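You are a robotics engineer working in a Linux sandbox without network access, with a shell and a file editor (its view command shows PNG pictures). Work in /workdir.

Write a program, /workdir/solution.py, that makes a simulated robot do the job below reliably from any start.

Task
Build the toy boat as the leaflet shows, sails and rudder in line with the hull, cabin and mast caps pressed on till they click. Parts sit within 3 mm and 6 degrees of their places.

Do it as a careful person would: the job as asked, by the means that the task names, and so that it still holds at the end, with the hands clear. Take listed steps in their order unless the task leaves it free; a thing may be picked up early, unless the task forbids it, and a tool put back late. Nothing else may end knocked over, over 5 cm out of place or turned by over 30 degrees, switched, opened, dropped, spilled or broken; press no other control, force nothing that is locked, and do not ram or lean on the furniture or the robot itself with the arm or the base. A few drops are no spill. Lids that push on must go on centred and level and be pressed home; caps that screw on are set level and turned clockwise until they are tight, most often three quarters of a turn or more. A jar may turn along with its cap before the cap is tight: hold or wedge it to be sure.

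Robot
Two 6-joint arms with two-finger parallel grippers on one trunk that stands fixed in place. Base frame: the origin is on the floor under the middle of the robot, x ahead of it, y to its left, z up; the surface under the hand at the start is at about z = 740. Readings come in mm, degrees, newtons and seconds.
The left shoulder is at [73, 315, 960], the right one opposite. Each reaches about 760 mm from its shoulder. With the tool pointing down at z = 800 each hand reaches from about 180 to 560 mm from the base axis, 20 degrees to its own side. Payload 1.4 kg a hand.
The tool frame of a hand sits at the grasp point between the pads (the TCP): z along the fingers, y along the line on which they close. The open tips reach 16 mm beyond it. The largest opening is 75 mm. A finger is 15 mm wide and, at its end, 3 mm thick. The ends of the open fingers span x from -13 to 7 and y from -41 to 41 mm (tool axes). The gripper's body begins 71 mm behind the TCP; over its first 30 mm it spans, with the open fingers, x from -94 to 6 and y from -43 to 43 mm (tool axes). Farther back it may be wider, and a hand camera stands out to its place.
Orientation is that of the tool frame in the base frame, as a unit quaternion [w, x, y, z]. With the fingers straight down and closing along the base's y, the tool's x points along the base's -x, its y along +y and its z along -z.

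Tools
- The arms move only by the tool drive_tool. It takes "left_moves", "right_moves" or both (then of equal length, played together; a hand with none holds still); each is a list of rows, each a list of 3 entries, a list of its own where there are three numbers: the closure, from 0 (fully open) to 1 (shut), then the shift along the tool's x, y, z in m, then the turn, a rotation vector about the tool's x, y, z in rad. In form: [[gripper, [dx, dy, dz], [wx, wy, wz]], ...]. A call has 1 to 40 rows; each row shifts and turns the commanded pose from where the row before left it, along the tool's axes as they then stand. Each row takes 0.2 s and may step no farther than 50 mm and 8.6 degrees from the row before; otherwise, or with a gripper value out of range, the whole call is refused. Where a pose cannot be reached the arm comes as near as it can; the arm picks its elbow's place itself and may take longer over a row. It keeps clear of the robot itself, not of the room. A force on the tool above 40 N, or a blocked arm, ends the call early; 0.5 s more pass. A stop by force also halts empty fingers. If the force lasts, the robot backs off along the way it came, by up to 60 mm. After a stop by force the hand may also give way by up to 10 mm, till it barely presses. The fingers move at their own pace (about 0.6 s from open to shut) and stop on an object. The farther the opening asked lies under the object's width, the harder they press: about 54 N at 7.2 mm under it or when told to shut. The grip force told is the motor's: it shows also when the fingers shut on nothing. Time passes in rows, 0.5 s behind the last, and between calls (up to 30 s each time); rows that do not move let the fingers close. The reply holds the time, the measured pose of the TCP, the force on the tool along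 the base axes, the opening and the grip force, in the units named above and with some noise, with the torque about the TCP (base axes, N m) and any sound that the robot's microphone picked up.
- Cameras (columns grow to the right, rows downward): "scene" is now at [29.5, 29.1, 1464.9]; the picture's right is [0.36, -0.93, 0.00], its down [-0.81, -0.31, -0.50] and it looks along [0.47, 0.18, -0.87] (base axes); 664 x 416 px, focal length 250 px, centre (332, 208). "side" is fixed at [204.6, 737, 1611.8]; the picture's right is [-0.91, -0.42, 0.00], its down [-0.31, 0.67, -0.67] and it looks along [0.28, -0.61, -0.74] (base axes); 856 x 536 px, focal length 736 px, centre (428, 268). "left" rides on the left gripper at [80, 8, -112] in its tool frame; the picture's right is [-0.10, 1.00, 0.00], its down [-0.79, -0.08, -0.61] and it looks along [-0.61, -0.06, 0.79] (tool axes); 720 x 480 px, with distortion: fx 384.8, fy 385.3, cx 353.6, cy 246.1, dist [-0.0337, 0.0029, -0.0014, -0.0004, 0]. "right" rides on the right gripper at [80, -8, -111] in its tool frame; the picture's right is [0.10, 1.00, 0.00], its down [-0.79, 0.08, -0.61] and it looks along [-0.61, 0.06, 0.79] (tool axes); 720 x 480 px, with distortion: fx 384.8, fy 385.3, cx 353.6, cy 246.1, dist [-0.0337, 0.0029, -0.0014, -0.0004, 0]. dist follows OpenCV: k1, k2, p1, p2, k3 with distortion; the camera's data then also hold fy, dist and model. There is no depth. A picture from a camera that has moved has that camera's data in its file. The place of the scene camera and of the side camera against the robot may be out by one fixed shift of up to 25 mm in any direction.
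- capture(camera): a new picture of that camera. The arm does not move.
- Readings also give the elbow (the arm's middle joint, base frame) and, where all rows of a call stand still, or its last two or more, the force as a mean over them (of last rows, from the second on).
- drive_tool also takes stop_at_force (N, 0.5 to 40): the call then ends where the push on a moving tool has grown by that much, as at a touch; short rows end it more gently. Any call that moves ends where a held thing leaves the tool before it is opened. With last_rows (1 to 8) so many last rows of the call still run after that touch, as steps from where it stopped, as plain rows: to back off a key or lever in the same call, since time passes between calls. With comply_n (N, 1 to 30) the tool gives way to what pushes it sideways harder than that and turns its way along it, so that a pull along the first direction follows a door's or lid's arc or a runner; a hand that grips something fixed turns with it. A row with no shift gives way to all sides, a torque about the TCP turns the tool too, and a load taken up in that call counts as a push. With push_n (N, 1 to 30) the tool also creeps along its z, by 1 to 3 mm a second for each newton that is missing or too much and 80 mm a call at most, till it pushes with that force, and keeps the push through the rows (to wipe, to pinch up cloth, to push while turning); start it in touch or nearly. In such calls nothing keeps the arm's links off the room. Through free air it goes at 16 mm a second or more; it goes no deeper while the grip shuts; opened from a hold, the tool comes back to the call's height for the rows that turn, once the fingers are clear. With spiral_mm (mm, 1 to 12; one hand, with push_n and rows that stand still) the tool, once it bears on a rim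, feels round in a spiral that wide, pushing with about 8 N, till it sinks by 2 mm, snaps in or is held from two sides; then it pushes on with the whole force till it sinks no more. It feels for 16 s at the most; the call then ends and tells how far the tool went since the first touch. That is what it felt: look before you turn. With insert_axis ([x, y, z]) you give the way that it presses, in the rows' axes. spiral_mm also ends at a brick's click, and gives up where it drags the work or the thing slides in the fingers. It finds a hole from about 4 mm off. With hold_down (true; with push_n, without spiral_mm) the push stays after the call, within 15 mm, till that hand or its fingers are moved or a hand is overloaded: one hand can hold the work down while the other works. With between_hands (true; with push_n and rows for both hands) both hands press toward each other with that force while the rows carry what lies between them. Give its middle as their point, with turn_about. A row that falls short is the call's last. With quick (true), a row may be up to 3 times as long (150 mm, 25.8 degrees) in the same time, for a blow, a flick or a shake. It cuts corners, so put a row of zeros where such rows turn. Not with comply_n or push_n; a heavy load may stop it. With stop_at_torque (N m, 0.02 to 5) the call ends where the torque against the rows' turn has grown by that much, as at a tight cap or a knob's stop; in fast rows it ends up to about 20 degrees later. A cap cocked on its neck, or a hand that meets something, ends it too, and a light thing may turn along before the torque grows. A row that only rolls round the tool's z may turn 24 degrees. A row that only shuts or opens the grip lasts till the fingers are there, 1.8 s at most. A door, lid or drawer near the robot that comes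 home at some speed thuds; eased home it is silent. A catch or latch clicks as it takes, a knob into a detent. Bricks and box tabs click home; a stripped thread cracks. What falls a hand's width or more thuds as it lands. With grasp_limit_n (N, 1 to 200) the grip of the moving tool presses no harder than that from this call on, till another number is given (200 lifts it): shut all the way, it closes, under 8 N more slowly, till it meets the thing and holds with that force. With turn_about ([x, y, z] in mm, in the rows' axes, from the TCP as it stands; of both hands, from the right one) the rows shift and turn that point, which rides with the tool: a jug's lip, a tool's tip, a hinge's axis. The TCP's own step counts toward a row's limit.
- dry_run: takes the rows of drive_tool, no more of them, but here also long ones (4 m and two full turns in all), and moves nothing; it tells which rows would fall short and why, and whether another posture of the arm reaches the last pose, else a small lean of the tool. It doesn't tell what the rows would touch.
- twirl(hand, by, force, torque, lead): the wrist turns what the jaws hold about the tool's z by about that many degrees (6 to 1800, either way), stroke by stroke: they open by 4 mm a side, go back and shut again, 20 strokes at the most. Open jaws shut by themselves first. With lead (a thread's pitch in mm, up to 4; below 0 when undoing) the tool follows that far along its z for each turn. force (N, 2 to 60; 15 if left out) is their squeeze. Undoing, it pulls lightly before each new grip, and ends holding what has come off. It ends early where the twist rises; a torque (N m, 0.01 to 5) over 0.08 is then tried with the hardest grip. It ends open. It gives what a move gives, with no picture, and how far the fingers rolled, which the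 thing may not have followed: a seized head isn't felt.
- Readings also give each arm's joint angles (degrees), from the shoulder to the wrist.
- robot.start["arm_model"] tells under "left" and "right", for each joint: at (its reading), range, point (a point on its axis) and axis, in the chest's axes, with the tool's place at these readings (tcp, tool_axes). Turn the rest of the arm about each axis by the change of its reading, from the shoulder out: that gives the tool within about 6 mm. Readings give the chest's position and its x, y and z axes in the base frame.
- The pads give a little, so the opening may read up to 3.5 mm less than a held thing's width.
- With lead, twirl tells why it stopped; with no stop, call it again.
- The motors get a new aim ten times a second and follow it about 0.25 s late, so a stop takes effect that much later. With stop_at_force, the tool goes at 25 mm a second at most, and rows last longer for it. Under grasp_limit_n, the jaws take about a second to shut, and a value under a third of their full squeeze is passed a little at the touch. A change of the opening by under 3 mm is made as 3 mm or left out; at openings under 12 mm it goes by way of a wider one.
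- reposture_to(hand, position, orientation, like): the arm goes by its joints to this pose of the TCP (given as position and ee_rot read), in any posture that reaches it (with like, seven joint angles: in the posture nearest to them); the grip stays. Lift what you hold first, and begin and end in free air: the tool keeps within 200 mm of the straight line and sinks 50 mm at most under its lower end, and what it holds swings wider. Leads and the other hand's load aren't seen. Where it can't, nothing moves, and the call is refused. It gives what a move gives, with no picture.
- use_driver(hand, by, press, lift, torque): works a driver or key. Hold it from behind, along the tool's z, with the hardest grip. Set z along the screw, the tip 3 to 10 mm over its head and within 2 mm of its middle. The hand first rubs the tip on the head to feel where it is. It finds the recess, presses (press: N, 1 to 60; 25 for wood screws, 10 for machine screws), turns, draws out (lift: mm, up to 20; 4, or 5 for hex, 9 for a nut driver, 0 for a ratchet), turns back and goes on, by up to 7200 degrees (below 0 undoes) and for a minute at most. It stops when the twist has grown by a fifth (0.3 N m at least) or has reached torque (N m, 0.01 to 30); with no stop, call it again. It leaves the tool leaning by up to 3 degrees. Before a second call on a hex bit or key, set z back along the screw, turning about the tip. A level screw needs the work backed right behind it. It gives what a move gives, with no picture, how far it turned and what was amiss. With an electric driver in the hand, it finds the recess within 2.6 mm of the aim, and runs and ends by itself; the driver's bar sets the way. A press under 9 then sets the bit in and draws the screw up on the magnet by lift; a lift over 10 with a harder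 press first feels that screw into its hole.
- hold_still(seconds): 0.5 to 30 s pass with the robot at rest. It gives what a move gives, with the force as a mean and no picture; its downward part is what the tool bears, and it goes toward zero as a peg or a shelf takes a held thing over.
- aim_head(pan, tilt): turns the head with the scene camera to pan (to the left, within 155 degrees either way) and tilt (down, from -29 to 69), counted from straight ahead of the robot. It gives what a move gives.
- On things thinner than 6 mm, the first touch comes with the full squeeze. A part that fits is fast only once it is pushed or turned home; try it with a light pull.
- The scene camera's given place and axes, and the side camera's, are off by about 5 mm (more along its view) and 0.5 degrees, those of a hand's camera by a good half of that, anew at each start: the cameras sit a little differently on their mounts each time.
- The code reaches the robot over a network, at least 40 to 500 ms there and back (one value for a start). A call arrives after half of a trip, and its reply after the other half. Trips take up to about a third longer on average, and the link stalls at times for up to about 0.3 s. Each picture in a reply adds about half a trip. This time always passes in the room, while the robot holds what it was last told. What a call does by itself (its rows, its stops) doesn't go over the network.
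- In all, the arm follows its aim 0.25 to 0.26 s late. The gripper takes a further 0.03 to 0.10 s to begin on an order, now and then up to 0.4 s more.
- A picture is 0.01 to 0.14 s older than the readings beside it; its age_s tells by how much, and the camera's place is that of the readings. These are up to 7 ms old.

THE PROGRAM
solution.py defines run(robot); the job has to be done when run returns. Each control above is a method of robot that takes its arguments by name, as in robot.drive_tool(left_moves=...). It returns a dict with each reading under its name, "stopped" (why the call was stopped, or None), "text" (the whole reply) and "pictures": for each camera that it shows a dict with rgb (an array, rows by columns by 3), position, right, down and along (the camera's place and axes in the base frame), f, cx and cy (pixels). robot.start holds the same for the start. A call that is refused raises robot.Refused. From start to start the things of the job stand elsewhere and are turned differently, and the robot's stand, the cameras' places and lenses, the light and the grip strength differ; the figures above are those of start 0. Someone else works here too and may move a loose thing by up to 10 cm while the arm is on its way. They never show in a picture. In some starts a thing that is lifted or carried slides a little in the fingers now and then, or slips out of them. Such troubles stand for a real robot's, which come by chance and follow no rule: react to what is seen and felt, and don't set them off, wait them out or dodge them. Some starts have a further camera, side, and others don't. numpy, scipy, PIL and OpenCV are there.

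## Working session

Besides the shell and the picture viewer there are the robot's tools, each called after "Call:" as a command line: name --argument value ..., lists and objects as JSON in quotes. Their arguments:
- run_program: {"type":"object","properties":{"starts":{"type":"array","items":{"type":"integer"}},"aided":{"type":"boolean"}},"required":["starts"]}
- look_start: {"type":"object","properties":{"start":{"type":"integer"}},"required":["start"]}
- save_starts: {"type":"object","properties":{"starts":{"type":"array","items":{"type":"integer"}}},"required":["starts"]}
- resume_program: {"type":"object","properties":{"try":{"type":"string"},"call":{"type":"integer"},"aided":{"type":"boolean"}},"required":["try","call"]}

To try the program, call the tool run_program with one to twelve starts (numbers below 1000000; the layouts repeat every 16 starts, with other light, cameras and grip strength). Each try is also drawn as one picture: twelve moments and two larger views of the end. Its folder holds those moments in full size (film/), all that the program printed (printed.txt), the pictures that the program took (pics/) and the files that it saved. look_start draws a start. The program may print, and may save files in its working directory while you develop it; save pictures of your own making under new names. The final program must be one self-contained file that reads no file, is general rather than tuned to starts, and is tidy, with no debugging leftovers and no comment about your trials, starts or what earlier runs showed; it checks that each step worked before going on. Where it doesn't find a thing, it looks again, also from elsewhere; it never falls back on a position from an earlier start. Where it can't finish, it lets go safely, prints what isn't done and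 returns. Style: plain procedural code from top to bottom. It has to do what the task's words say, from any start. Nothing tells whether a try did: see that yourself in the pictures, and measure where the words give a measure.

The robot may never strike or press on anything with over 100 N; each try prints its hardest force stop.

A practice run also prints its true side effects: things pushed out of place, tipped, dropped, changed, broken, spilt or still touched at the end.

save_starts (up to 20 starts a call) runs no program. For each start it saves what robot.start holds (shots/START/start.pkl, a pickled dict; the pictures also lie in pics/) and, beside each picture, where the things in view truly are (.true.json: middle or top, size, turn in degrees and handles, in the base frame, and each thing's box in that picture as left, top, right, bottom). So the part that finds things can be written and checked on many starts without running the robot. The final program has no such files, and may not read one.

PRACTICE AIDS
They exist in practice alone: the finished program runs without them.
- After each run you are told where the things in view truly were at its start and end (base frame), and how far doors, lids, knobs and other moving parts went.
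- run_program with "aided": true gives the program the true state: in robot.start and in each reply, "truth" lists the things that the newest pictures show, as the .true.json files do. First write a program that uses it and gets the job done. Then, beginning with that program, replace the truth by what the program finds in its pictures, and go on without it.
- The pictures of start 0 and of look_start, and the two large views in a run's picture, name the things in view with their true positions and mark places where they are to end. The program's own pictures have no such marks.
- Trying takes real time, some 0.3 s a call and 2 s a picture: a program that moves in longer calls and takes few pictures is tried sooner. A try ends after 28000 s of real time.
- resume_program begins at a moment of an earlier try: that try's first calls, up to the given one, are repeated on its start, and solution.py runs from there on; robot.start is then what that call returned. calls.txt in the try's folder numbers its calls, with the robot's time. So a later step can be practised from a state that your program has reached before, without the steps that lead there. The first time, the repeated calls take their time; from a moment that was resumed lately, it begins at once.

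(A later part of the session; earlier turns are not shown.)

```bash
cd /workdir && cat src/e_plan.py src/f_look.py
```

```text
# ---------------------------------------------------------------- moving clear of things

PARKED = np.array([-62, 0, 98, 72, 90, 0.0])
ROOMY, ARM_MARGIN = 14.0, 28.0


def skin(shape, spacing):
    """Points on the surface of a shape, about so far apart."""
    points = []
    for s in shape:
        p = grid(*(np.linspace(a, b, 2 + int((b - a) / spacing)) for a, b in zip(s.v.min(0), s.v.max(0))))
        p = p[np.abs((p @ s.normal.T - s.reach).max(1)) < 0.6 * spacing]
        for _ in range(3):
            d = p @ s.normal.T - s.reach
            p = p - s.normal[d.argmax(1)] * d.max(1)[:, None]
        points += [s.v[::1 + len(s.v) // 12], p]
    points = np.vstack(points)
    return points[np.unique(np.round(points / (0.7 * spacing)), axis=0, return_index=True)[1]]


FINGER_SKIN = np.vstack([skin(finger_shape(1, False)[:2], 5), skin(finger_shape(1, False)[2:], 13)])
LIMB_SKINS = [(6, skin(PALM, 20), 6), (6, skin(CAMERA, 14), 5), (3, skin(WRIST, 40), 14), (2, skin(FOREARM, 50), 18)]


def gaps(points, padding, bodies):
    """For each set of points, how far it stays from each of the bodies and, last, from the table."""
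    flat, pad = np.ascontiguousarray(points.reshape(-1, 3).T), np.broadcast_to(padding, points.shape[1])
    table = np.full((len(points), len(bodies) + 1), 99.0)
    table[:, -1] = (points[..., 2] - pad).min(1) - TABLE
    for column, body in zip(table.T, bodies):
        T, margin = world(body), ARM_MARGIN * (body.name in ("finger", "palm", "limb"))
        corners, near = apply(T, np.vstack([s.v for s in body.shape])).T, 55 + margin
        close = np.flatnonzero(((flat > corners.min(1)[:, None] - near) & (flat < corners.max(1)[:, None] + near)).all(0))
        p, gap = T[:3, :3].T @ (flat[:, close] - T[:3, 3:]), np.full(len(close), 99.0 + margin)
        for s in body.shape if len(close) else ():
            rough = np.maximum(s.v.min(0)[:, None] - p, p - s.v.max(0)[:, None]).max(0)
            k = np.flatnonzero(rough < np.minimum(gap, near))
            gap[k] = np.minimum(gap[k], np.maximum(rough[k], (s.normal @ p[:, k] - s.reach[:, None]).max(0)))
        np.minimum.at(column, close // len(pad), gap - margin - pad[close % len(pad)])
    return table


def arm_gaps(arm, q, opening, bodies, load=None):
    """How far an arm, with the points of a load in its hand, stays from the bodies at each of these postures."""
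    poses = chain(arm, q)
    finger = FINGER_SKIN + (0, opening / 2, 0)
    pieces = LIMB_SKINS + [(6, np.vstack([finger, finger * (1, -1, 1)]), 0)] + [(6, load, 0)] * (load is not None)
    return gaps(np.concatenate([apply(poses[:, link], points) for link, points, _ in pieces], 1),
                np.concatenate([np.full(len(points), pad) for _, points, pad in pieces]), bodies)


def load_of(arm):
    return apply(arm.held.T, skin(arm.held.shape, 10)) if arm.held else None


def other(cell, arm):
    return cell.arms[arm is cell.arms[0]]


def obstacles(cell, arm=None):
    """The room and the things in it; for an arm, also the other arm, but not what it holds."""
    bodies = [cell.room] + [t for t in cell.things if t.known and not (arm and arm.tool in lineage(t))]
    return bodies + (other(cell, arm).hand + other(cell, arm).limbs if arm else [])


def ghost(arm, tool):
    """The bodies of an arm as they would stand with the tool at this pose."""
    poses = chain(arm, joints_for(arm, tool))
    shapes = (6, PALM + CAMERA + arm.fingers[0].shape + arm.fingers[1].shape), (3, WRIST), (2, FOREARM), (1, UPPER_ARM)
    return [frame(poses[link], None, shape, "limb") for link, shape in shapes]


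def raised(T, mm):
    return pose(np.multiply.outer(mm, UP)) @ T


def stations(arm, way, pace=1.0):
    """Postures along a way through the given ones, one for each row, starting and ending gently."""
    q = np.vstack([np.linspace(a, b, 8, endpoint=False) for a, b in zip(way[:-1], way[1:])] + [way[-1]])
    tools = chain(arm, q)[:, -1]
    moves = untwist(inv(tools[:-1]) @ tools[1:])
    lengths = np.max([np.linalg.norm(moves[:, :3], axis=1) / 32, np.linalg.norm(moves[:, 3:], axis=1) / 6,
                      np.abs(np.diff(q, axis=0)).max(1) / 7], 0) + 1e-4
    marks, count = np.r_[0, np.cumsum(lengths)], 3 + int(lengths.sum() / pace)
    speed = np.minimum(np.minimum(np.arange(count), np.arange(count)[::-1]) + 1, 3)
    at = np.r_[0, np.cumsum(speed)] / speed.sum() * marks[-1]
    return np.stack([np.interp(at, marks, column) for column in q.T], 1)


def find_way(cell, arm, goal):
    """The shortest of a number of ways from the arm's posture to another that keeps clear of all things."""
    load, opening = load_of(arm), max(arm.opening, WIDE * (1 - arm.closure))
    bodies, ends = obstacles(cell, arm), np.array([arm.q, goal])
    end_gaps, tools = arm_gaps(arm, ends, opening, bodies, load), chain(arm, ends)[:, -1]
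    heights = tools[:, 2, 3]
    ways = [ends]
    for level in heights.max() + np.array([0, 35, 80, 130, 190]):
        for back in (0, 12):
            vias = np.clip(joints_for(arm, raised(tools, level - heights)) + np.array([0, -back, back, 0, 0, 0]), LOW, HIGH)
            ways += [np.vstack([arm.q, vias[k], goal]) for k in ([0], [1], [0, 1])]
    chance = np.random.default_rng(0)
    for _ in range(60):
        vias = np.clip(ends + chance.normal((0, -15, 0, 5, 0, 0), (15, 12, 18, 20, 15, 20), (2, 6)), LOW, HIGH)
        ways.append(np.vstack([arm.q, vias, goal]))
    for way in sorted(ways, key=lambda w: len(stations(arm, w))):
        q = stations(arm, way, 0.4)
        travelled = np.linalg.norm(chain(arm, q)[:, None, -1, :3, 3] - tools[:, :3, 3], axis=-1)
        needed = np.minimum((end_gaps - 1.5 + 0.15 * travelled[..., None]).min(1), ROOMY)
        if leeway(q).min() > min(leeway(ends).min(), 0) - 2 and (arm_gaps(arm, q, opening, bodies, load) >= needed).all():
            return way
    return None


def follow(cell, arm, q, **options):
    """Drive an arm through postures."""
    reply = drive(cell, {arm: rows_through(arm, chain(arm, q, False)[:, -1])}, **options)
    if arm.held and arm.opening < arm.way.width - 4.5:
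        thing, arm.held = arm.held, None
        lose(thing)
        raise Trouble(f"the {thing.name} slipped from the fingers")
    return reply


def travel(cell, arm, goal):
    """Take an arm to a posture, round whatever is in the way."""
    for _ in range(3):
        if np.abs(goal - arm.q).max() < 2.5:
            return
        way = find_way(cell, arm, goal)
        if way is None:
            break
        reply = follow(cell, arm, stations(arm, way))
        note("travel", arm, goal, way, reply)
    if np.abs(goal - arm.q).max() > 8:
        raise Trouble(f"the {arm.name} arm has no free way")


def slide(cell, arm, goal, pace=20.0, **options):
    """Move the tool straight toward a pose. Returns the robot's reply."""
    now = world(arm.tool)
    move = untwist(inv(now) @ goal)
    count = 1 + int(max(np.linalg.norm(move[:3]) / pace, np.linalg.norm(move[3:]) / 4))
    return follow(cell, arm, joints_for(arm, now @ twist(np.linspace(0, move, count + 1))), **options)


def reach(cell, arm, goal, within=2.5, tries=3):
    """Move the tool straight to a pose and make up for what it falls short."""
    for _ in range(tries):
        if apart(world(arm.tool), goal) > within:
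            slide(cell, arm, goal)


def back_off(cell):
    """Draw the hands straight up till they and what they hold are clear of all things."""
    for arm in cell.arms:
        tools = raised(world(arm.tool), np.arange(0, 160, 10))
        q = joints_for(arm, tools)
        gap = arm_gaps(arm, q, arm.opening, obstacles(cell, arm), load_of(arm)).min(1)
        enough = np.r_[(gap[:-1] > ROOMY) | (leeway(q[1:]) < -3), True].argmax()
        if enough:
            slide(cell, arm, tools[enough], pace=8)


def set_opening(cell, arm, opening, **options):
    arm.closure = float(np.clip(1 - opening / WIDE, 0, 1))
    return drive(cell, {arm: still(arm, 1)}, **options)


def vantages(cell, arm, spot, distances=(260, 320, 390), lowest=0.0, heading=None, across=None, pitch=35, avoid=()):
    """Postures, the best first, from which an arm's camera sees a spot: on a heading, or across another."""
    options = grid(range(-180, 180, 15), range(-10, 66, 15), distances)
    T = aimed(np.zeros(3), options[:, 0], options[:, 1])
    T[:, :3, 3] = spot - apply(T, arm.mount[None, :3, 3])[:, 0] - options[:, 2:] * (T[:, :3, :3] @ (-0.4, 0, 0.917))
    q = joints_for(arm, T)
    cost = ((options[:, 1] - pitch) / 35) ** 2 + options[:, 2] / 200 + 2 / np.maximum(leeway(q), 1)
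    if heading is not None:
        cost += (wrap(options[:, 0] - heading) / 40) ** 2
    if across is not None:
        cost += 4 * np.cos(np.radians(options[:, 0] - across)) ** 2
    order = [i for i in np.argsort(cost) if leeway(q[i]) > 0 and T[i, 2, 3] > lowest][:200]
    bodies = obstacles(cell, arm)
    for i in order:
        if arm_gaps(arm, q[i:i + 1], WIDE, bodies + list(avoid)).min() > 26:
            eye = frame(T[i] @ arm.mount)
            p = apply(inv(eye.T), spot + grid([-7, 7], [-7, 7], [-4, 12]))
            if (cast(Bag(eye=eye), bodies, p[:, :2] / p[:, 2:])[0] > p[:, 2] - 35).mean() > 0.8:
                yield q[i]


def go_look(cell, arm, spot, **wishes):
    """Take an arm to where its camera sees a spot. Returns whether there is such a place."""
    for q, _ in zip(vantages(cell, arm, spot, **wishes), range(4)):
        if find_way(cell, arm, q) is not None:
            arm.closure *= bool(arm.held)
            travel(cell, arm, q)
            return True
    return False
# ---------------------------------------------------------------- looking

TABLE_AREA = np.array([[225.0, -680.0], [715.0, 700.0]])


def make_view(picture, eye, camera):
    """A picture with its camera's data, its colours scaled so that the table is a plain grey of 1."""
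    view = Bag(rgb=picture["rgb"].astype(np.float32), fx=picture["f"], fy=picture.get("fy", picture["f"]),
               cx=picture["cx"], cy=picture["cy"], dist=np.array(picture.get("dist", [0] * 5), float), eye=eye, maps={})
    pixels = project(view, grid(range(260, 720, 15), range(-560, 600, 15), [TABLE]))
    colours = sample(view.rgb, pixels)[inside(view, pixels)]
    grey = colours[(colours.min(1) > 0.75 * colours.max(1)) & (colours.min(1) > 65)]
    if len(grey) > 30:
        camera.balance = np.median(grey, 0)
    view.rgb /= camera.balance
    return view


def snap(cell, arm):
    picture = cell.robot.capture(camera=arm.name)["pictures"][arm.name]
    set_reading(arm, arm.skew @ camera_pose(picture) @ inv(arm.mount))
    return make_view(picture, arm.eye, arm)


def snap_scene(cell):
    picture = cell.robot.capture(camera="scene")["pictures"]["scene"]
    cell.head.eye.T = camera_pose(picture)
    return make_view(picture, loosen(cell.head.eye, 3, 0.4), cell.head)


def family(cell, thing):
    """A thing and all that sits on it."""
    return [t for t in cell.things if thing in lineage(t)]


def unsettle(cell, base, mm):
    """A thing on the table may have shifted by about so much, and the rigging on it may have swayed."""
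    stir(base, (mm, mm, 0), (0, 0, mm / 2))
    for part in family(cell, base):
        if part.home is not None and part.parent:
            stir(part, 0, (0, 0, mm / 2) if part.period else (mm / 6, mm / 6, 0))


def in_sight(cell, view):
    """All that may show in a picture."""
    bodies = [t for t in cell.things if t.known]
    for arm in cell.arms:
        bodies += arm.hand + arm.limbs * (view.eye is not arm.eye)
    return bodies


def reaches_for(view, bodies):
    """How far to search for edges, round by round, given how well the bodies' places are known."""
    pixels = max(np.linalg.norm(doubt(body, view.eye) * np.r_[1, 1, 1, np.full(3, size_of(body) / 70)]) * view.fx
                 / np.linalg.norm(world(body)[:3, 3] - world(view.eye)[:3, 3]) for body in bodies)
    return [reach for reach in (20, 14, 10) if reach < 2.2 * pixels] + [6, 4, 2]


def size_of(body):
    return max(np.linalg.norm(s.v, axis=1).max() for s in body.shape)


def upright(T):
    return T[2, 2] > 0.9


def on_table(thing, T, mm, degrees):
    """Note that a thing rests about here on the table."""
    thing.parent, thing.T, thing.known = None, T, True
    lying = 1 - upright(T)
    loosen(thing, (mm, mm, 0.2 + lying), (0.1 + 2 * lying, 0.1 + 2 * lying, degrees), pose(middle(thing), T[:3, :3].T))


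def middle(thing):
    corners = np.vstack([s.v for s in thing.shape])
    return (corners.min(0) + corners.max(0)) / 2


def resting(thing, turn):
    """The pose, over the point of the table under its middle, of a thing that rests there turned in this way."""
    T = pose(R=rot(turn)) @ pose(-middle(thing) * np.any(turn))
    return pose(-apply(T, np.vstack([s.v for s in thing.shape]))[:, 2].min() * UP) @ T


def sweep(cell, view, thing, area, rest):
    """Poses within an area of the table at which a thing, resting in this way, matches the colours."""
    bodies, was = family(cell, thing), (thing.parent, thing.T)
    thing.parent, thing.T = None, rest
    corners = np.vstack([apply(world(b), s.v) for b in bodies for s in b.shape])
    level, radius = TABLE + min(0.7 * corners[:, 2].max(), 40), np.linalg.norm(corners, axis=1).max()
    step = np.clip(radius / 14, 2.0, 6.0)
    pad = int(1.5 * radius / step) + 4
    xs, ys = (np.arange(area[0, i] - pad * step, area[1, i] + pad * step, step) for i in (0, 1))
    cells = grid(xs, ys, [level])
    pixels, p = project(view, cells), apply(inv(world(view.eye)), cells)
    rays, seen = p[:, :2] / np.maximum(p[:, 2:], 1), inside(view, pixels) & (p[:, 2] > 20)
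    hidden = cast(view, [b for b in in_sight(cell, view) if b not in bodies and b.name != "limb"], rays[seen])[0]
    seen[seen] = hidden > p[seen, 2] - 12
    paints = {PAINT[s.paint] for b in bodies for s in b.shape} - {PAINT["dark"]}
    maps = {k: (sample(likeness(view, k), pixels) * seen).reshape(len(xs), -1) for k in paints}
    rays, seen, found = rays.reshape(len(xs), -1, 2), seen.reshape(len(xs), -1), []
    tiles = [np.array_split(np.arange(pad, len(a) - pad), 1 + int((len(a) - 2 * pad) * step / 260)) for a in (xs, ys)]
    yaws = range(0, max(thing.period, 1) if abs(rest[2, 2]) > 0.9 else 360, 10 if radius > 60 else 15)
    for rows, columns in ((r, c) for r in tiles[0] for c in tiles[1]):
        window = np.s_[rows[0] - pad:rows[-1] + pad + 1, columns[0] - pad:columns[-1] + pad + 1]
        if not any(m[window].max() > 0.4 for m in maps.values()):
            continue
        i, j = rows[len(rows) // 2], columns[len(columns) // 2]
        for yaw in yaws:
            thing.T = placed(xs[i], ys[j], TABLE, yaw) @ rest
            paint = cast(view, bodies, rays[i - pad:i + pad + 1, j - pad:j + pad + 1].reshape(-1, 2))[1].reshape(2 * pad + 1, -1)
            score = 0
            for k in paints:
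                mask = (paint == k).astype(np.uint8)
                ring = cv2.dilate(mask, np.ones((7, 7), np.uint8)) * (paint == 0)
                if mask.any():
                    kernel = (mask - ring * min(mask.sum() / max(ring.sum(), 1), 2.0)) / (paint > 0).sum()
                    score = score + cv2.matchTemplate(maps[k][window], kernel.astype(np.float32), cv2.TM_CCORR)
            if np.ndim(score):
                peaks = (score == cv2.dilate(score, np.ones((7, 7), np.uint8))) & (score > 0.15)
                found += [(score[a, b], placed(xs[rows[a]], ys[columns[b]], TABLE, yaw) @ rest) for a, b in np.argwhere(peaks)]
    thing.parent, thing.T = was
    best = []
    for score, T in sorted(found, key=lambda entry: -entry[0]):
        if len(best) < 4 and score > 0.6 * (best[0][0] if best else 0) and all(apart(T, other) > 50 for _, other in best):
            best.append((score, T))
    return best


def seek(cell, view, thing, area=TABLE_AREA, rests=(pose(),)):
    """Search a picture for a thing that rests on the table in one of these ways. Returns whether it was found."""
    bodies, memory, best = family(cell, thing), remember(), None
    for body in bodies:
        body.known = True
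    shown = in_sight(cell, view)
    for score, T in [entry for rest in rests for entry in sweep(cell, view, thing, area, rest)]:
        on_table(thing, T, 40, 8)
        lines = fit([(view, bodies, shown)], (10, 6, 4, 2) if size_of(thing) > 60 else (5, 3, 2))
        good, share = support(lines, bodies)
        note("seek", thing, score, good, share, view, lines)
        alone = all(np.linalg.norm(world(t)[:3, 3] - thing.T[:3, 3]) > 15 for t in cell.things if t.known and t not in bodies)
        if alone and good >= 12 and max(share, support(lines, [thing])[1] - 0.1) > 0.72 and (best is None or share + score > best[0]):
            best = share + score, remember()
        recall(memory)
    if best:
        recall(best[1])
    for body in bodies:
        body.known = best is not None
    return best is not None


def match(cell, views, things):
    """Fit these things, with all that sits on them, in all the pictures at once."""
    bodies = [body for thing in things for body in family(cell, thing) if body.known]
    lines = fit([(view, bodies, in_sight(cell, view)) for view in views],
                max((reaches_for(view, bodies) for view in views), key=len))
    note("look", views, lines, bodies)
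    return lines


def belied(lines, thing):
    """Whether the pictures show that a thing is not where it is thought to be."""
    good, share = support(lines, [thing])
    expected = sum(o.weight.sum() for o in lines if o.body is thing)
    return expected >= 12 and share < (0.5 if thing.parent else 0.66)


def regain(cell, views, thing):
    """Find how a thing has slid and swung between the fingers."""
    moves = thing.pivot @ twist(grid(span(15, 3), [0], span(24, 3), [0], span(60, 4), [0])) @ inv(thing.pivot)
    score = 0
    for view in views:
        T = inv(world(view.eye)) @ world(thing)
        score = score + rate(view, [thing], in_sight(cell, view), T @ moves @ inv(T), 2.0)
    tool_axes = thing.T @ thing.pivot
    thing.T = thing.T @ moves[score.argmax()]
    loosen(thing, (3, 0.5, 3), (1.5, 4, 1.5), inv(thing.T) @ tool_axes)


def study(cell, views, things):
    """Fit things on the table or in a hand, and find anew those that have moved. Returns the outlines."""
    memory = remember()
    lines = match(cell, views, things)
    amiss = [thing for thing in things if belied(lines, thing)]
    swayed = [mast for mast in cell.masts if mast.parent is cell.hull and len(family(cell, mast)) == 1
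              and any(belied([o], mast) for o in lines)]
    if not amiss + swayed:
        return lines
    recall(memory)
    for mast in swayed:
        mast.T = placed(*mast.T[:3, 3], yaw_of(mast.T))
        loosen(mast, 0.3, (2.2, 2.2, 0))
    for thing in amiss:
        was = thing.T
        if thing.parent:
            regain(cell, views, thing)
            continue
        if not any(seek(cell, view, thing, was[:2, 3] + [[-130], [130]], thing.rests) for view in views):
            raise Trouble(f"the {thing.name} is not where it was")
        turn = yaw_of(inv(was) @ thing.T)
        if upright(was) and upright(thing.T):
            thing.T = thing.T @ spun(wrap(turn, thing.period or 0.01) - turn)
        if apart(thing.T, was) > 16:
            raise Trouble(f"the {thing.name} has been moved")
    return match(cell, views, things)


def look(cell, arms, things):
    return study(cell, [snap(cell, arm) for arm in arms], things)


def seen_on(cell, arms, thing, base, poses):
    """Whether these arms' cameras show a thing at one of these poses on another thing. If so, it is noted there."""
    views, memory, was = [snap(cell, arm) for arm in arms], remember(), (thing.parent, thing.known)
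    thing.parent, thing.known, scores = base, True, []
    for thing.T in poses:
        scores.append(sum(rate(view, [thing], in_sight(cell, view), pose()[None])[0] for view in views))
    thing.T, play = poses[np.argmax(scores)], 0.4 if base.parent else 1.2
    loosen(thing, (play, play, 1.5), (play, play, 4 * bool(thing.period)), pose(middle(thing) * UP * bool(base.parent)))
    good, share = support(study(cell, views, [root_of(base)]), [thing])
    note("seen on", thing.name, base.name, good, "%.2f" % share)
    if good >= 12 and share > 0.6:
        return True
    recall(memory)
    thing.parent, thing.known = was
    return False


def look_round(cell, spot):
    """Take one arm after the other to places from which it sees a spot, and name it there."""
    for swing in (0, 50, -50):
        for arm in sorted(cell.arms, key=lambda a: np.linalg.norm(spot - a.stand[:3, 3])):
            travel(cell, other(cell, arm), PARKED)
            if go_look(cell, arm, spot, heading=bearing(arm, spot) + swing):
                yield arm
                break


def lose(thing):
    """Note that a thing is no longer where it was thought to be."""
    thing.parent, thing.T, thing.known = None, world(thing), False


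def sight_landmarks(cell, arm, marks):
    """Learn the camera's mount from the open fingers, and the arm's errors from known things. Returns the view."""
    view = snap(cell, arm)
    shown = in_sight(cell, view)
    lines = fit([(view, arm.fingers, shown)], (20, 14, 10, 6, 4, 2) if doubt(arm.eye, arm.tool).max() > 1 else (4, 2))
    note("look", [view], lines, arm.fingers)
    memory = remember()
    for degrees in (min(12.0, 1 + 3 * doubt(arm.eye)[3:].max()), 12.0):
        turn_roughly(view, marks, shown, degrees)
        lines = fit([(view, marks, shown)], (20, 14, 10, 6, 4, 2))
        note("look", [view], lines, marks)
        good, share = support(lines, marks)
        if good > 80 and share > 0.6:
            return view
        recall(memory)
    return None


def survey(cell):
    """Find all things of the job, and learn by them how far the arms' readings are out."""
    left, right = cell.arms
    for arm in cell.arms:
        arm.closure = 0.0
        travel(cell, arm, PARKED)
    for pan, tilt in ((10, 56), (28, 52), (-15, 58), (5, 46)):
        cell.robot.aim_head(pan=pan, tilt=tilt)
        view = snap_scene(cell)
        if all([thing.known or seek(cell, view, thing) for thing in (cell.block, cell.hull)]):
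            break
    else:
        raise Trouble("the hull or the rigging block is not to be seen")
    marks = [cell.hull] + family(cell, cell.block)
    loose = [cell.cabin, cell.ring, cell.ballast] + cell.caps
    for arm, spots in ((left, [cell.block, cell.hull, cell.hull]), (right, [cell.hull] * 3)):
        for thing, swing, pitch in zip(spots, (0, 45, -45), (20, 5, 25)):
            spot = world(thing)[:3, 3] + 40 * UP
            go_look(cell, arm, spot, distances=(330, 400, 470, 560), lowest=985, heading=bearing(arm, spot) + swing, pitch=pitch)
            view = sight_landmarks(cell, arm, marks)
            for part in loose if view else ():
                if not part.known:
                    seek(cell, view, part)
        travel(cell, arm, PARKED)


def bearing(arm, spot):
    return np.degrees(np.arctan2(*(spot - arm.stand[:3, 3])[1::-1]))


def search(cell, thing):
    """Look for a thing where it was last, then over the whole table."""
    spots = [(560, -330), (340, -330), (600, -50), (360, -20), (600, 200), (340, 200), (520, 500)]
    for spot in [thing.T[:2, 3]] * bool(thing.T[2, 3]) + sorted(spots, key=lambda p: np.linalg.norm(p - thing.T[:2, 3])):
        spot = np.r_[spot, TABLE + 30]
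        for arm in sorted(cell.arms, key=lambda a: np.linalg.norm(spot - a.stand[:3, 3])):
            travel(cell, other(cell, arm), PARKED)
            if go_look(cell, arm, spot, distances=(330, 400, 470, 560), lowest=985, heading=bearing(arm, spot), pitch=0):
                if seek(cell, snap(cell, arm), thing, rests=thing.rests):
                    return
    raise Trouble(f"the {thing.name} is not to be seen")
```

```bash
cd /workdir && cat src/g_hand.py
```

```text
# ---------------------------------------------------------------- picking and placing

NIP = pose((0, 0, -12))
AROUND = np.arange(-180, 180, 15)
PITCHES, STEEP_PITCHES = (-10, 0, 10, 20, 28, 36, 42, 47, 52, 60), np.array([42, 47, 52, 60, 75, 90, 128, 135])
HOVER = 22.0


def hold(nip, width, headings=(0,), swings=AROUND, rolls=(0,), spare=9.0, squeeze=200, cost=0.0):
    """A way to hold a thing: the fingertips close on the point nip, on one of the headings in the thing's axes.

    The hand may come turned by one of the swings and rolls; the thing then turns to fit the fingers.
    """
    return Bag(nip=np.array(nip, float), width=width, headings=headings, skews=grid(swings, rolls), spare=spare,
               squeeze=squeeze, cost=cost)


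def strain(arm, tools, lift, opening, bodies):
    """How awkward it is to take the tool straight down to each of these poses; infinite where it can't be done."""
    q = joints_for(arm, raised(tools.reshape(-1, 1, 4, 4), np.array([0, 0.4, 1]) * lift))
    room = leeway(q).min(1)
    cost = np.where(room > 0, 6 / (np.abs(room) + 3), np.inf)
    able = np.flatnonzero(room > 0)
    for k in np.array_split(able, 1 + len(able) // 60) if len(able) and bodies else ():
        gap = arm_gaps(arm, q[k].reshape(-1, 6), opening, bodies).reshape(len(k), 3, -1).min(1)
        cost[k] += np.where(gap.min(1) > 0.8, (15 / (gap[:, :-1] ** 2 + 1)).sum(1), np.inf)
    return cost.reshape(tools.shape[:-2])


def takes(cell, arm, thing, way):
    """The grips of a way to hold a thing; for each, the best pose to pick it with and what that costs."""
    if any(a.held for a in cell.arms):
        grip = inv(thing.T)[None]
        return grip, world(thing) @ grip, np.array([0 if arm.held is thing and arm.way is way else np.inf])
    options = grid(way.headings, PITCHES if upright(world(thing)) else np.r_[STEEP_PITCHES, -STEEP_PITCHES])
    grips = aimed(way.nip, options[:, 0], options[:, 1]) @ NIP
    skews = spun(way.skews[:, 0]) @ pose(way.nip, rot(way.skews[:, 1:] * (1, 0, 0))) @ pose(-way.nip)
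    tools = world(thing) @ skews @ grips[:, None]
    cost = strain(arm, tools, thing.lift, min(way.width + 2 * way.spare, WIDE), obstacles(cell))
    cost += (way.skews[:, 0] / 35) ** 2 * bool(thing.period) + (tools[..., 2, 1] / 0.15) ** 2
    foot = apply(inv(grips @ arm.mount), [(0, 0, -thing.lead - 4)])
    cost += way.cost + ((options[:, 1:] - 20) / 30) ** 2 + 2.5 * (np.abs(foot[..., 1]) > 0.6 * foot[..., 2])
    best = cost.argmin(1), np.arange(len(cost))
    return grips, tools[best[::-1]], cost[best[::-1]]


def plan_move(cell, thing, seats, costs, lift, in_turn=False, watched=0.0):
    """The best arm and grip to take a thing to one of the seats, each with its cost; None if there is none.

    With in_turn, each seat is reached by way of those before it. watched is the cost of having the two hands'
    cameras look at the seat along the same line.
    """
    best, bodies = None, [b for b in obstacles(cell) if b not in family(cell, thing)]
    for arm, way in ((a, w) for a in cell.arms for w in thing.holds):
        grips, tools, taking = takes(cell, arm, thing, way)
        able = np.flatnonzero(np.isfinite(taking))
        if len(able):
            ends = seats @ grips[able, None]
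            leaving = strain(arm, ends, lift, min(way.width + 12, WIDE), bodies)
            total = taking[able, None] + costs + (np.maximum.accumulate(leaving, 1) if in_turn else leaving)
            total += watched * (1 - (ends[..., :2, 1] @ unit((seats[0] - other(cell, arm).stand)[:2, 3])) ** 2)
            i, j = np.unravel_index(total.argmin(), total.shape)
            if total[i, j] < (best.cost if best else np.inf):
                best = Bag(arm=arm, way=way, grip=grips[able[i]], tool=inv(world(thing)) @ tools[able[i]],
                           seat=seats[j], cost=total[i, j])
    return best


def plan_step(cell, step):
    """The best way to take a step's part to its seat, turned as little as may be."""
    turns, period = np.array(step.turns, float), step.part.period
    costs = (wrap(turns, period) / 25) ** 2 if period else 0 * turns
    return plan_move(cell, step.part, world(step.seat) @ spun(turns), costs, step.mouth + step.guide + HOVER - 6,
                     watched=4.0 if step.mast else 1.0)


def grasp(cell, thing, plan):
    """Bring the fingers round a thing, by sight, and close them."""
    arm, way, base = plan.arm, plan.way, root_of(thing)
    travel(cell, other(cell, arm), PARKED)
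    arm.closure = 1 - min(way.width + 2 * way.spare, WIDE) / WIDE
    travel(cell, arm, joints_for(arm, raised(world(thing) @ plan.tool, thing.lift)))
    if thing.parent:
        stir(thing, 0.3, (0.5, 0.5, 4 * (thing.period == 360)))
    for mm in (4, 1):
        unsettle(cell, base, mm)
        if belied(look(cell, [arm], [base]), thing) and thing.parent and mm > 1:
            lose(thing)
            raise Trouble(f"the {thing.name} is not where it was")
        reach(cell, arm, raised(world(thing) @ plan.tool, 22))
    slide(cell, arm, raised(world(thing) @ plan.tool, 7))
    slide(cell, arm, world(thing) @ plan.tool, pace=4)
    note("at grip", thing.name, untwist(inv(world(thing) @ plan.tool) @ world(arm.tool)))
    if apart(world(arm.tool), world(thing) @ plan.tool) > 7:
        raise Trouble(f"the fingers are blocked at the {thing.name}")
    set_opening(cell, arm, 0, grasp_limit_n=way.squeeze)
    note("gripped", arm.opening, way.width)
    if not way.width - 4 < arm.opening < way.width + 2.5:
        set_opening(cell, arm, way.width + 2 * way.spare)
        reach(cell, arm, raised(world(arm.tool), thing.lift), 5)
        if not thing.parent or thing.parent is cell.block:
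            lose(thing)
        raise Trouble(f"the fingers missed the {thing.name}")
    nip = apply(inv(world(arm.tool)) @ world(thing), way.nip) * (1, 0, 1)
    thing.parent, thing.T = arm.tool, inv(plan.grip)
    thing.T[:3, 3] += nip - apply(thing.T, way.nip)
    loosen(thing, (1.5, 0.7, 1.5), (1.5 + 20 * abs(world(arm.tool)[2, 1]), 2, 3), inv(thing.T) @ inv(NIP))
    arm.held, arm.way = thing, way


def look_at_load(cell, arms, things=(), mm=3.0):
    """Look at what the first of the arms holds, which may have slid in its fingers, and at these further things."""
    thing = arms[0].held
    stir(thing, mm * np.array([1, 0.1, 1]), mm * np.array([0.2, 1.4, 0.2]))
    look(cell, arms, [thing, *things])
    note("in hand", thing, arms[0], mm)


def pick(cell, thing, plan):
    """Take a thing and lift it clear, unless the hand holds it already."""
    arm = plan.arm
    if not arm.held:
        grasp(cell, thing, plan)
        top = raised(world(arm.tool), thing.lift)
        slide(cell, arm, top, pace=8)
        reach(cell, arm, top, 5)
        if plan.way.squeeze < 200:
            set_opening(cell, arm, 0, grasp_limit_n=200)
    look_at_load(cell, [arm])


def let_go(cell, arm, parent, clear):
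    """Open the fingers and draw the hand straight up. The thing that it held now sits on the parent."""
    thing, arm.held = arm.held, None
    thing.parent, thing.T = parent, (inv(world(parent)) if parent else pose()) @ world(thing)
    set_opening(cell, arm, arm.way.width + 12)
    reach(cell, arm, raised(world(arm.tool), clear), 5)


def shift(cell, thing, plan):
    """Take a thing to another place on the table."""
    if plan is None:
        raise Trouble(f"the {thing.name} is out of reach")
    arm = plan.arm
    pick(cell, thing, plan)
    travel(cell, arm, np.clip(joints_for(arm, raised(plan.seat, thing.lift) @ inv(thing.T)), LOW, HIGH))
    look_at_load(cell, [arm])
    reach(cell, arm, raised(plan.seat, 10) @ inv(thing.T))
    slide(cell, arm, raised(plan.seat, -5) @ inv(thing.T), pace=4)
    note("down", world(thing)[:3, 3], tilt_of(world(thing)))
    let_go(cell, arm, None, 45)
    on_table(thing, pose(np.r_[thing.T[:2, 3], plan.seat[2, 3]], plan.seat[:3, :3]), 3, 3)
    look(cell, [arm], [thing])


def misfit(thing, seat):
    """How far a thing's leading end lies beside the axis of its seat, how high the thing is over it, and its turn."""
    T = inv(world(seat)) @ world(thing)
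    return Bag(aside=apply(T, (0, 0, -thing.lead))[:2], height=T[2, 3], tilt=tilt_of(T),
               turn=wrap(yaw_of(T), thing.period) if thing.period else 0.0)


def over(thing, seat, height):
    """The pose of the tool at which the thing in its fingers is so high over a seat."""
    return raised(world(seat), height) @ inv(thing.T)


def entrance(step, seat):
    """A seat, shifted under the tip of its mast if it has one, for a mast leans a little in its socket."""
    tip = apply(inv(world(seat)) @ world(step.mast), (0, 0, 150)) if step.mast else np.zeros(3)
    return frame(pose(tip * (1, 1, 0)), seat)


def watch(cell, arm, seat, step, line):
    """Bring the other arm to where it sees the mouth of a seat across a line. Returns the arms that look."""
    helper, mouth = other(cell, arm), apply(world(seat), (0, 0, step.mouth - step.part.lead + 8))
    avoid = ghost(arm, over(step.part, seat, 0)) + ghost(arm, over(step.part, seat, step.clear))
    return [arm] + [helper] * go_look(cell, helper, mouth, across=np.degrees(np.arctan2(line[1], line[0])), avoid=avoid)


def swoop(cell, arm, origin, seat, start, end, pace, force):
    """Come straight down over a seat. With an origin, the hand first goes from there to the start.

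    Returns the posture last aimed at, and whether the hand was held back.
    """
    heights = np.linspace(start, end, 2 + int((start - end) / pace))
    q = joints_for(arm, over(arm.held, seat, heights))
    if origin is not None:
        follow(cell, arm, np.linspace(origin, q[0], 4))
    stopped = follow(cell, arm, q, stop_at_force=force)["stopped"]
    height = misfit(arm.held, seat).height
    return q[np.abs(heights - height).argmin() if stopped else -1], bool(stopped) or height > end + 3


def lower(cell, arm, seat, step):
    """Take the part in a hand down into its seat by sight. Returns the arms that look on.

    Each correction is followed by a run-up, so that the joints' friction acts alike. A hand that bears on the rim
    is bent aside, so it is corrected from where it was aimed rather than from where it is.
    """
    thing, base, target = step.part, root_of(seat), step.mast or seat
    arms = watch(cell, arm, seat, step, (world(seat) - world(arm.eye))[:2, 3])
    unsettle(cell, base, 3)
    if step.mast:
        stir(step.mast, 0.1, (1.5, 1.5, 0))
    look_at_load(cell, arms, [base])
    aim, stuck, misses, waited = arm.q, False, 0, 0
    for force in np.linspace(12, 26, 45):
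        off = misfit(thing, entrance(step, seat))
        variances, lines = np.linalg.eigh(spread(thing, target)[:2, :2])
        line, sight = world(thing)[:2, :2] @ lines[:, 1], unit((world(seat) - world(arms[-1].eye))[:2, 3])
        if step.mouth - 2.5 < off.height < step.mouth + 8 + step.guide and not stuck and variances[1] > 0.5 and abs(line @ sight) > 0.7:
            arms = watch(cell, arm, seat, step, line)
            look(cell, arms, [thing, base])
        mouth = entrance(step, seat)
        mouth.T[:2, 3] += 0.2 * (misses % 4) * np.array([np.cos(2.4 * misses), np.sin(2.4 * misses)])
        off = misfit(thing, mouth)
        note("off", off.aside, off.height - step.mouth, off.tilt, off.turn, stuck, doubt(thing, target)[:3])
        error = max(np.linalg.norm(off.aside), off.tilt / 2.5, abs(off.turn) / 2.5)
        entered = off.height < step.mouth - (2.5 if np.linalg.norm(off.aside) < 2 else 6)
        if entered and off.height < (0.56 * step.mouth if step.click else 2.5):
            return arms
        if entered:
            aim, stuck = swoop(cell, arm, arm.q, seat, off.height + 6 * stuck, max(off.height - 45, -2), 3.5, force)
        elif not stuck and off.height < step.mouth + 8 and error < min(0.55 + 0.12 * waited, 1.3):
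            aim, stuck = swoop(cell, arm, None, mouth, off.height, step.mouth - 5.5, 1.5, force)
            misses, waited = misses + stuck, 0
        else:
            hover = step.mouth + 4 + step.guide * (stuck or error > 2 or off.height > step.mouth + 20)
            origin = aim + (arm.q - aim) * (0 if stuck else 0.7 if error < 1.5 else 1)
            aim, stuck = swoop(cell, arm, origin, mouth, hover + 10, hover, 2.0, force)
            waited += 1
        stuck = stuck and misfit(thing, seat).height < step.mouth + step.guide + 2
        if step.mast:
            stir(step.mast, 0.1, np.array([1, 1, 0]) * (1.2 if stuck or off.height > step.mouth + 12 and misses else 0.35))
        unsettle(cell, base, 0.4)
        look_at_load(cell, arms, [base], 1.0 if stuck else 0.3)
    raise Trouble(f"the {thing.name} does not go in")


def press_home(cell, arm, step):
    """Press the part in a hand onto its seat; one that clicks, harder and harder till it does. Then ease off.

    Each joint is aimed ahead by what it will give way, and the hand is steered back over the seat with each stroke.
    """
    thing, tool, first = arm.held, world(arm.tool), arm.q
    start, aim, give = world(thing)[:3, 3], first, softness(arm, world(thing)[:3, 3])

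    def stroke(goal):
        reply = follow(cell, arm, np.vstack([np.linspace(aim, goal, 2 + int(np.abs(goal - aim).max() / 3)), goal]))
        note("pressed", goal - first, world(thing)[:3, 3] - start, rotvec(inv(tool) @ world(arm.tool)), misfit(thing, step.seat).height, arm.force, reply["stopped"])
        return goal, reply["stopped"]

    for _ in range(35):
        swerve = joints_for(arm, pose(np.r_[0.3 * arm.force[:2], world(thing)[2, 3] - start[2]]) @ tool) - arm.q
        aim, stopped = stroke(np.clip(aim + 2.5 * give + 0.7 * swerve, LOW - 4, HIGH + 4))
        height = misfit(thing, step.seat).height
        astray = height < -22 or arm.force[2] > 7 and height > step.mouth / 2
        if stopped or astray or (thing.fast or arm.force[2] > 34 if step.click else arm.force[2] > 8):
            break
    for _ in range(8):
        if arm.force[2] > 3:
            aim, _ = stroke(aim + (first - aim) * min(0.4, 8 / arm.force[2]))
    if astray and not thing.fast:
        raise Trouble(f"the {thing.name} is not in line with its seat")


def insert(cell, step, plan):
    """Take a part to its seat and put it in. Returns the arms whose cameras see it there."""
    if plan is None:
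        raise Trouble(f"the {step.part.name} is out of reach")
    arm, thing, base = plan.arm, step.part, root_of(step.seat)
    note("plan", thing.name, plan.arm.name, plan.cost, rotvec(plan.grip @ pose(R=DOWN)), yaw_of(plan.seat), plan.way.nip)
    seat = frame(inv(world(base)) @ plan.seat, base)
    pick(cell, thing, plan)
    seat.T = inv(world(base)) @ (plan_step(cell, step) or Bag(seat=world(seat))).seat
    travel(cell, other(cell, arm), PARKED)
    travel(cell, arm, np.clip(joints_for(arm, over(thing, seat, step.mouth + step.guide + HOVER)), LOW, HIGH))
    thing.fast = False
    arms = lower(cell, arm, seat, step)
    if step.click and not thing.fast:
        press_home(cell, arm, step)
    let_go(cell, arm, base, step.clear)
    return arms


def adjust(cell, step, off):
    """Take hold of a part in its seat once more, turn it in line with the hull and press it down."""
    thing, base = step.part, root_of(step.seat)
    turns = np.linspace(off.turn, 0, 2 + int(abs(off.turn) / 15)) if thing.period == 360 else np.array([off.turn])
    seats = world(thing) @ spun(turns - off.turn)
    plan = plan_move(cell, thing, seats, np.abs(turns) / 2, step.clear, in_turn=True)
    if plan is None:
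        raise Trouble(f"the {thing.name} is out of reach")
    arm, goal = plan.arm, frame(inv(world(base)) @ plan.seat, base)
    note("adjust", thing.name, arm.name, plan.cost, off.turn, yaw_of(inv(world(step.seat)) @ plan.seat))
    grasp(cell, thing, plan)
    thing.fast = False
    for _ in range(4 * (thing.period == 360)):
        unsettle(cell, base, 1)
        look_at_load(cell, [arm], [base], 1.0)
        turn, axis = misfit(thing, goal).turn, pose(world(thing)[:3, 3])
        note("turn", turn)
        if abs(turn) < 1.2:
            break
        arc = axis @ spun(np.linspace(0, -turn, 3 + int(abs(turn) / 3))) @ inv(axis)
        follow(cell, arm, joints_for(arm, arc @ world(arm.tool)))
    if off.height > 1.5 or step.click:
        press_home(cell, arm, step)
    let_go(cell, arm, base, step.clear)
    return [arm]
```

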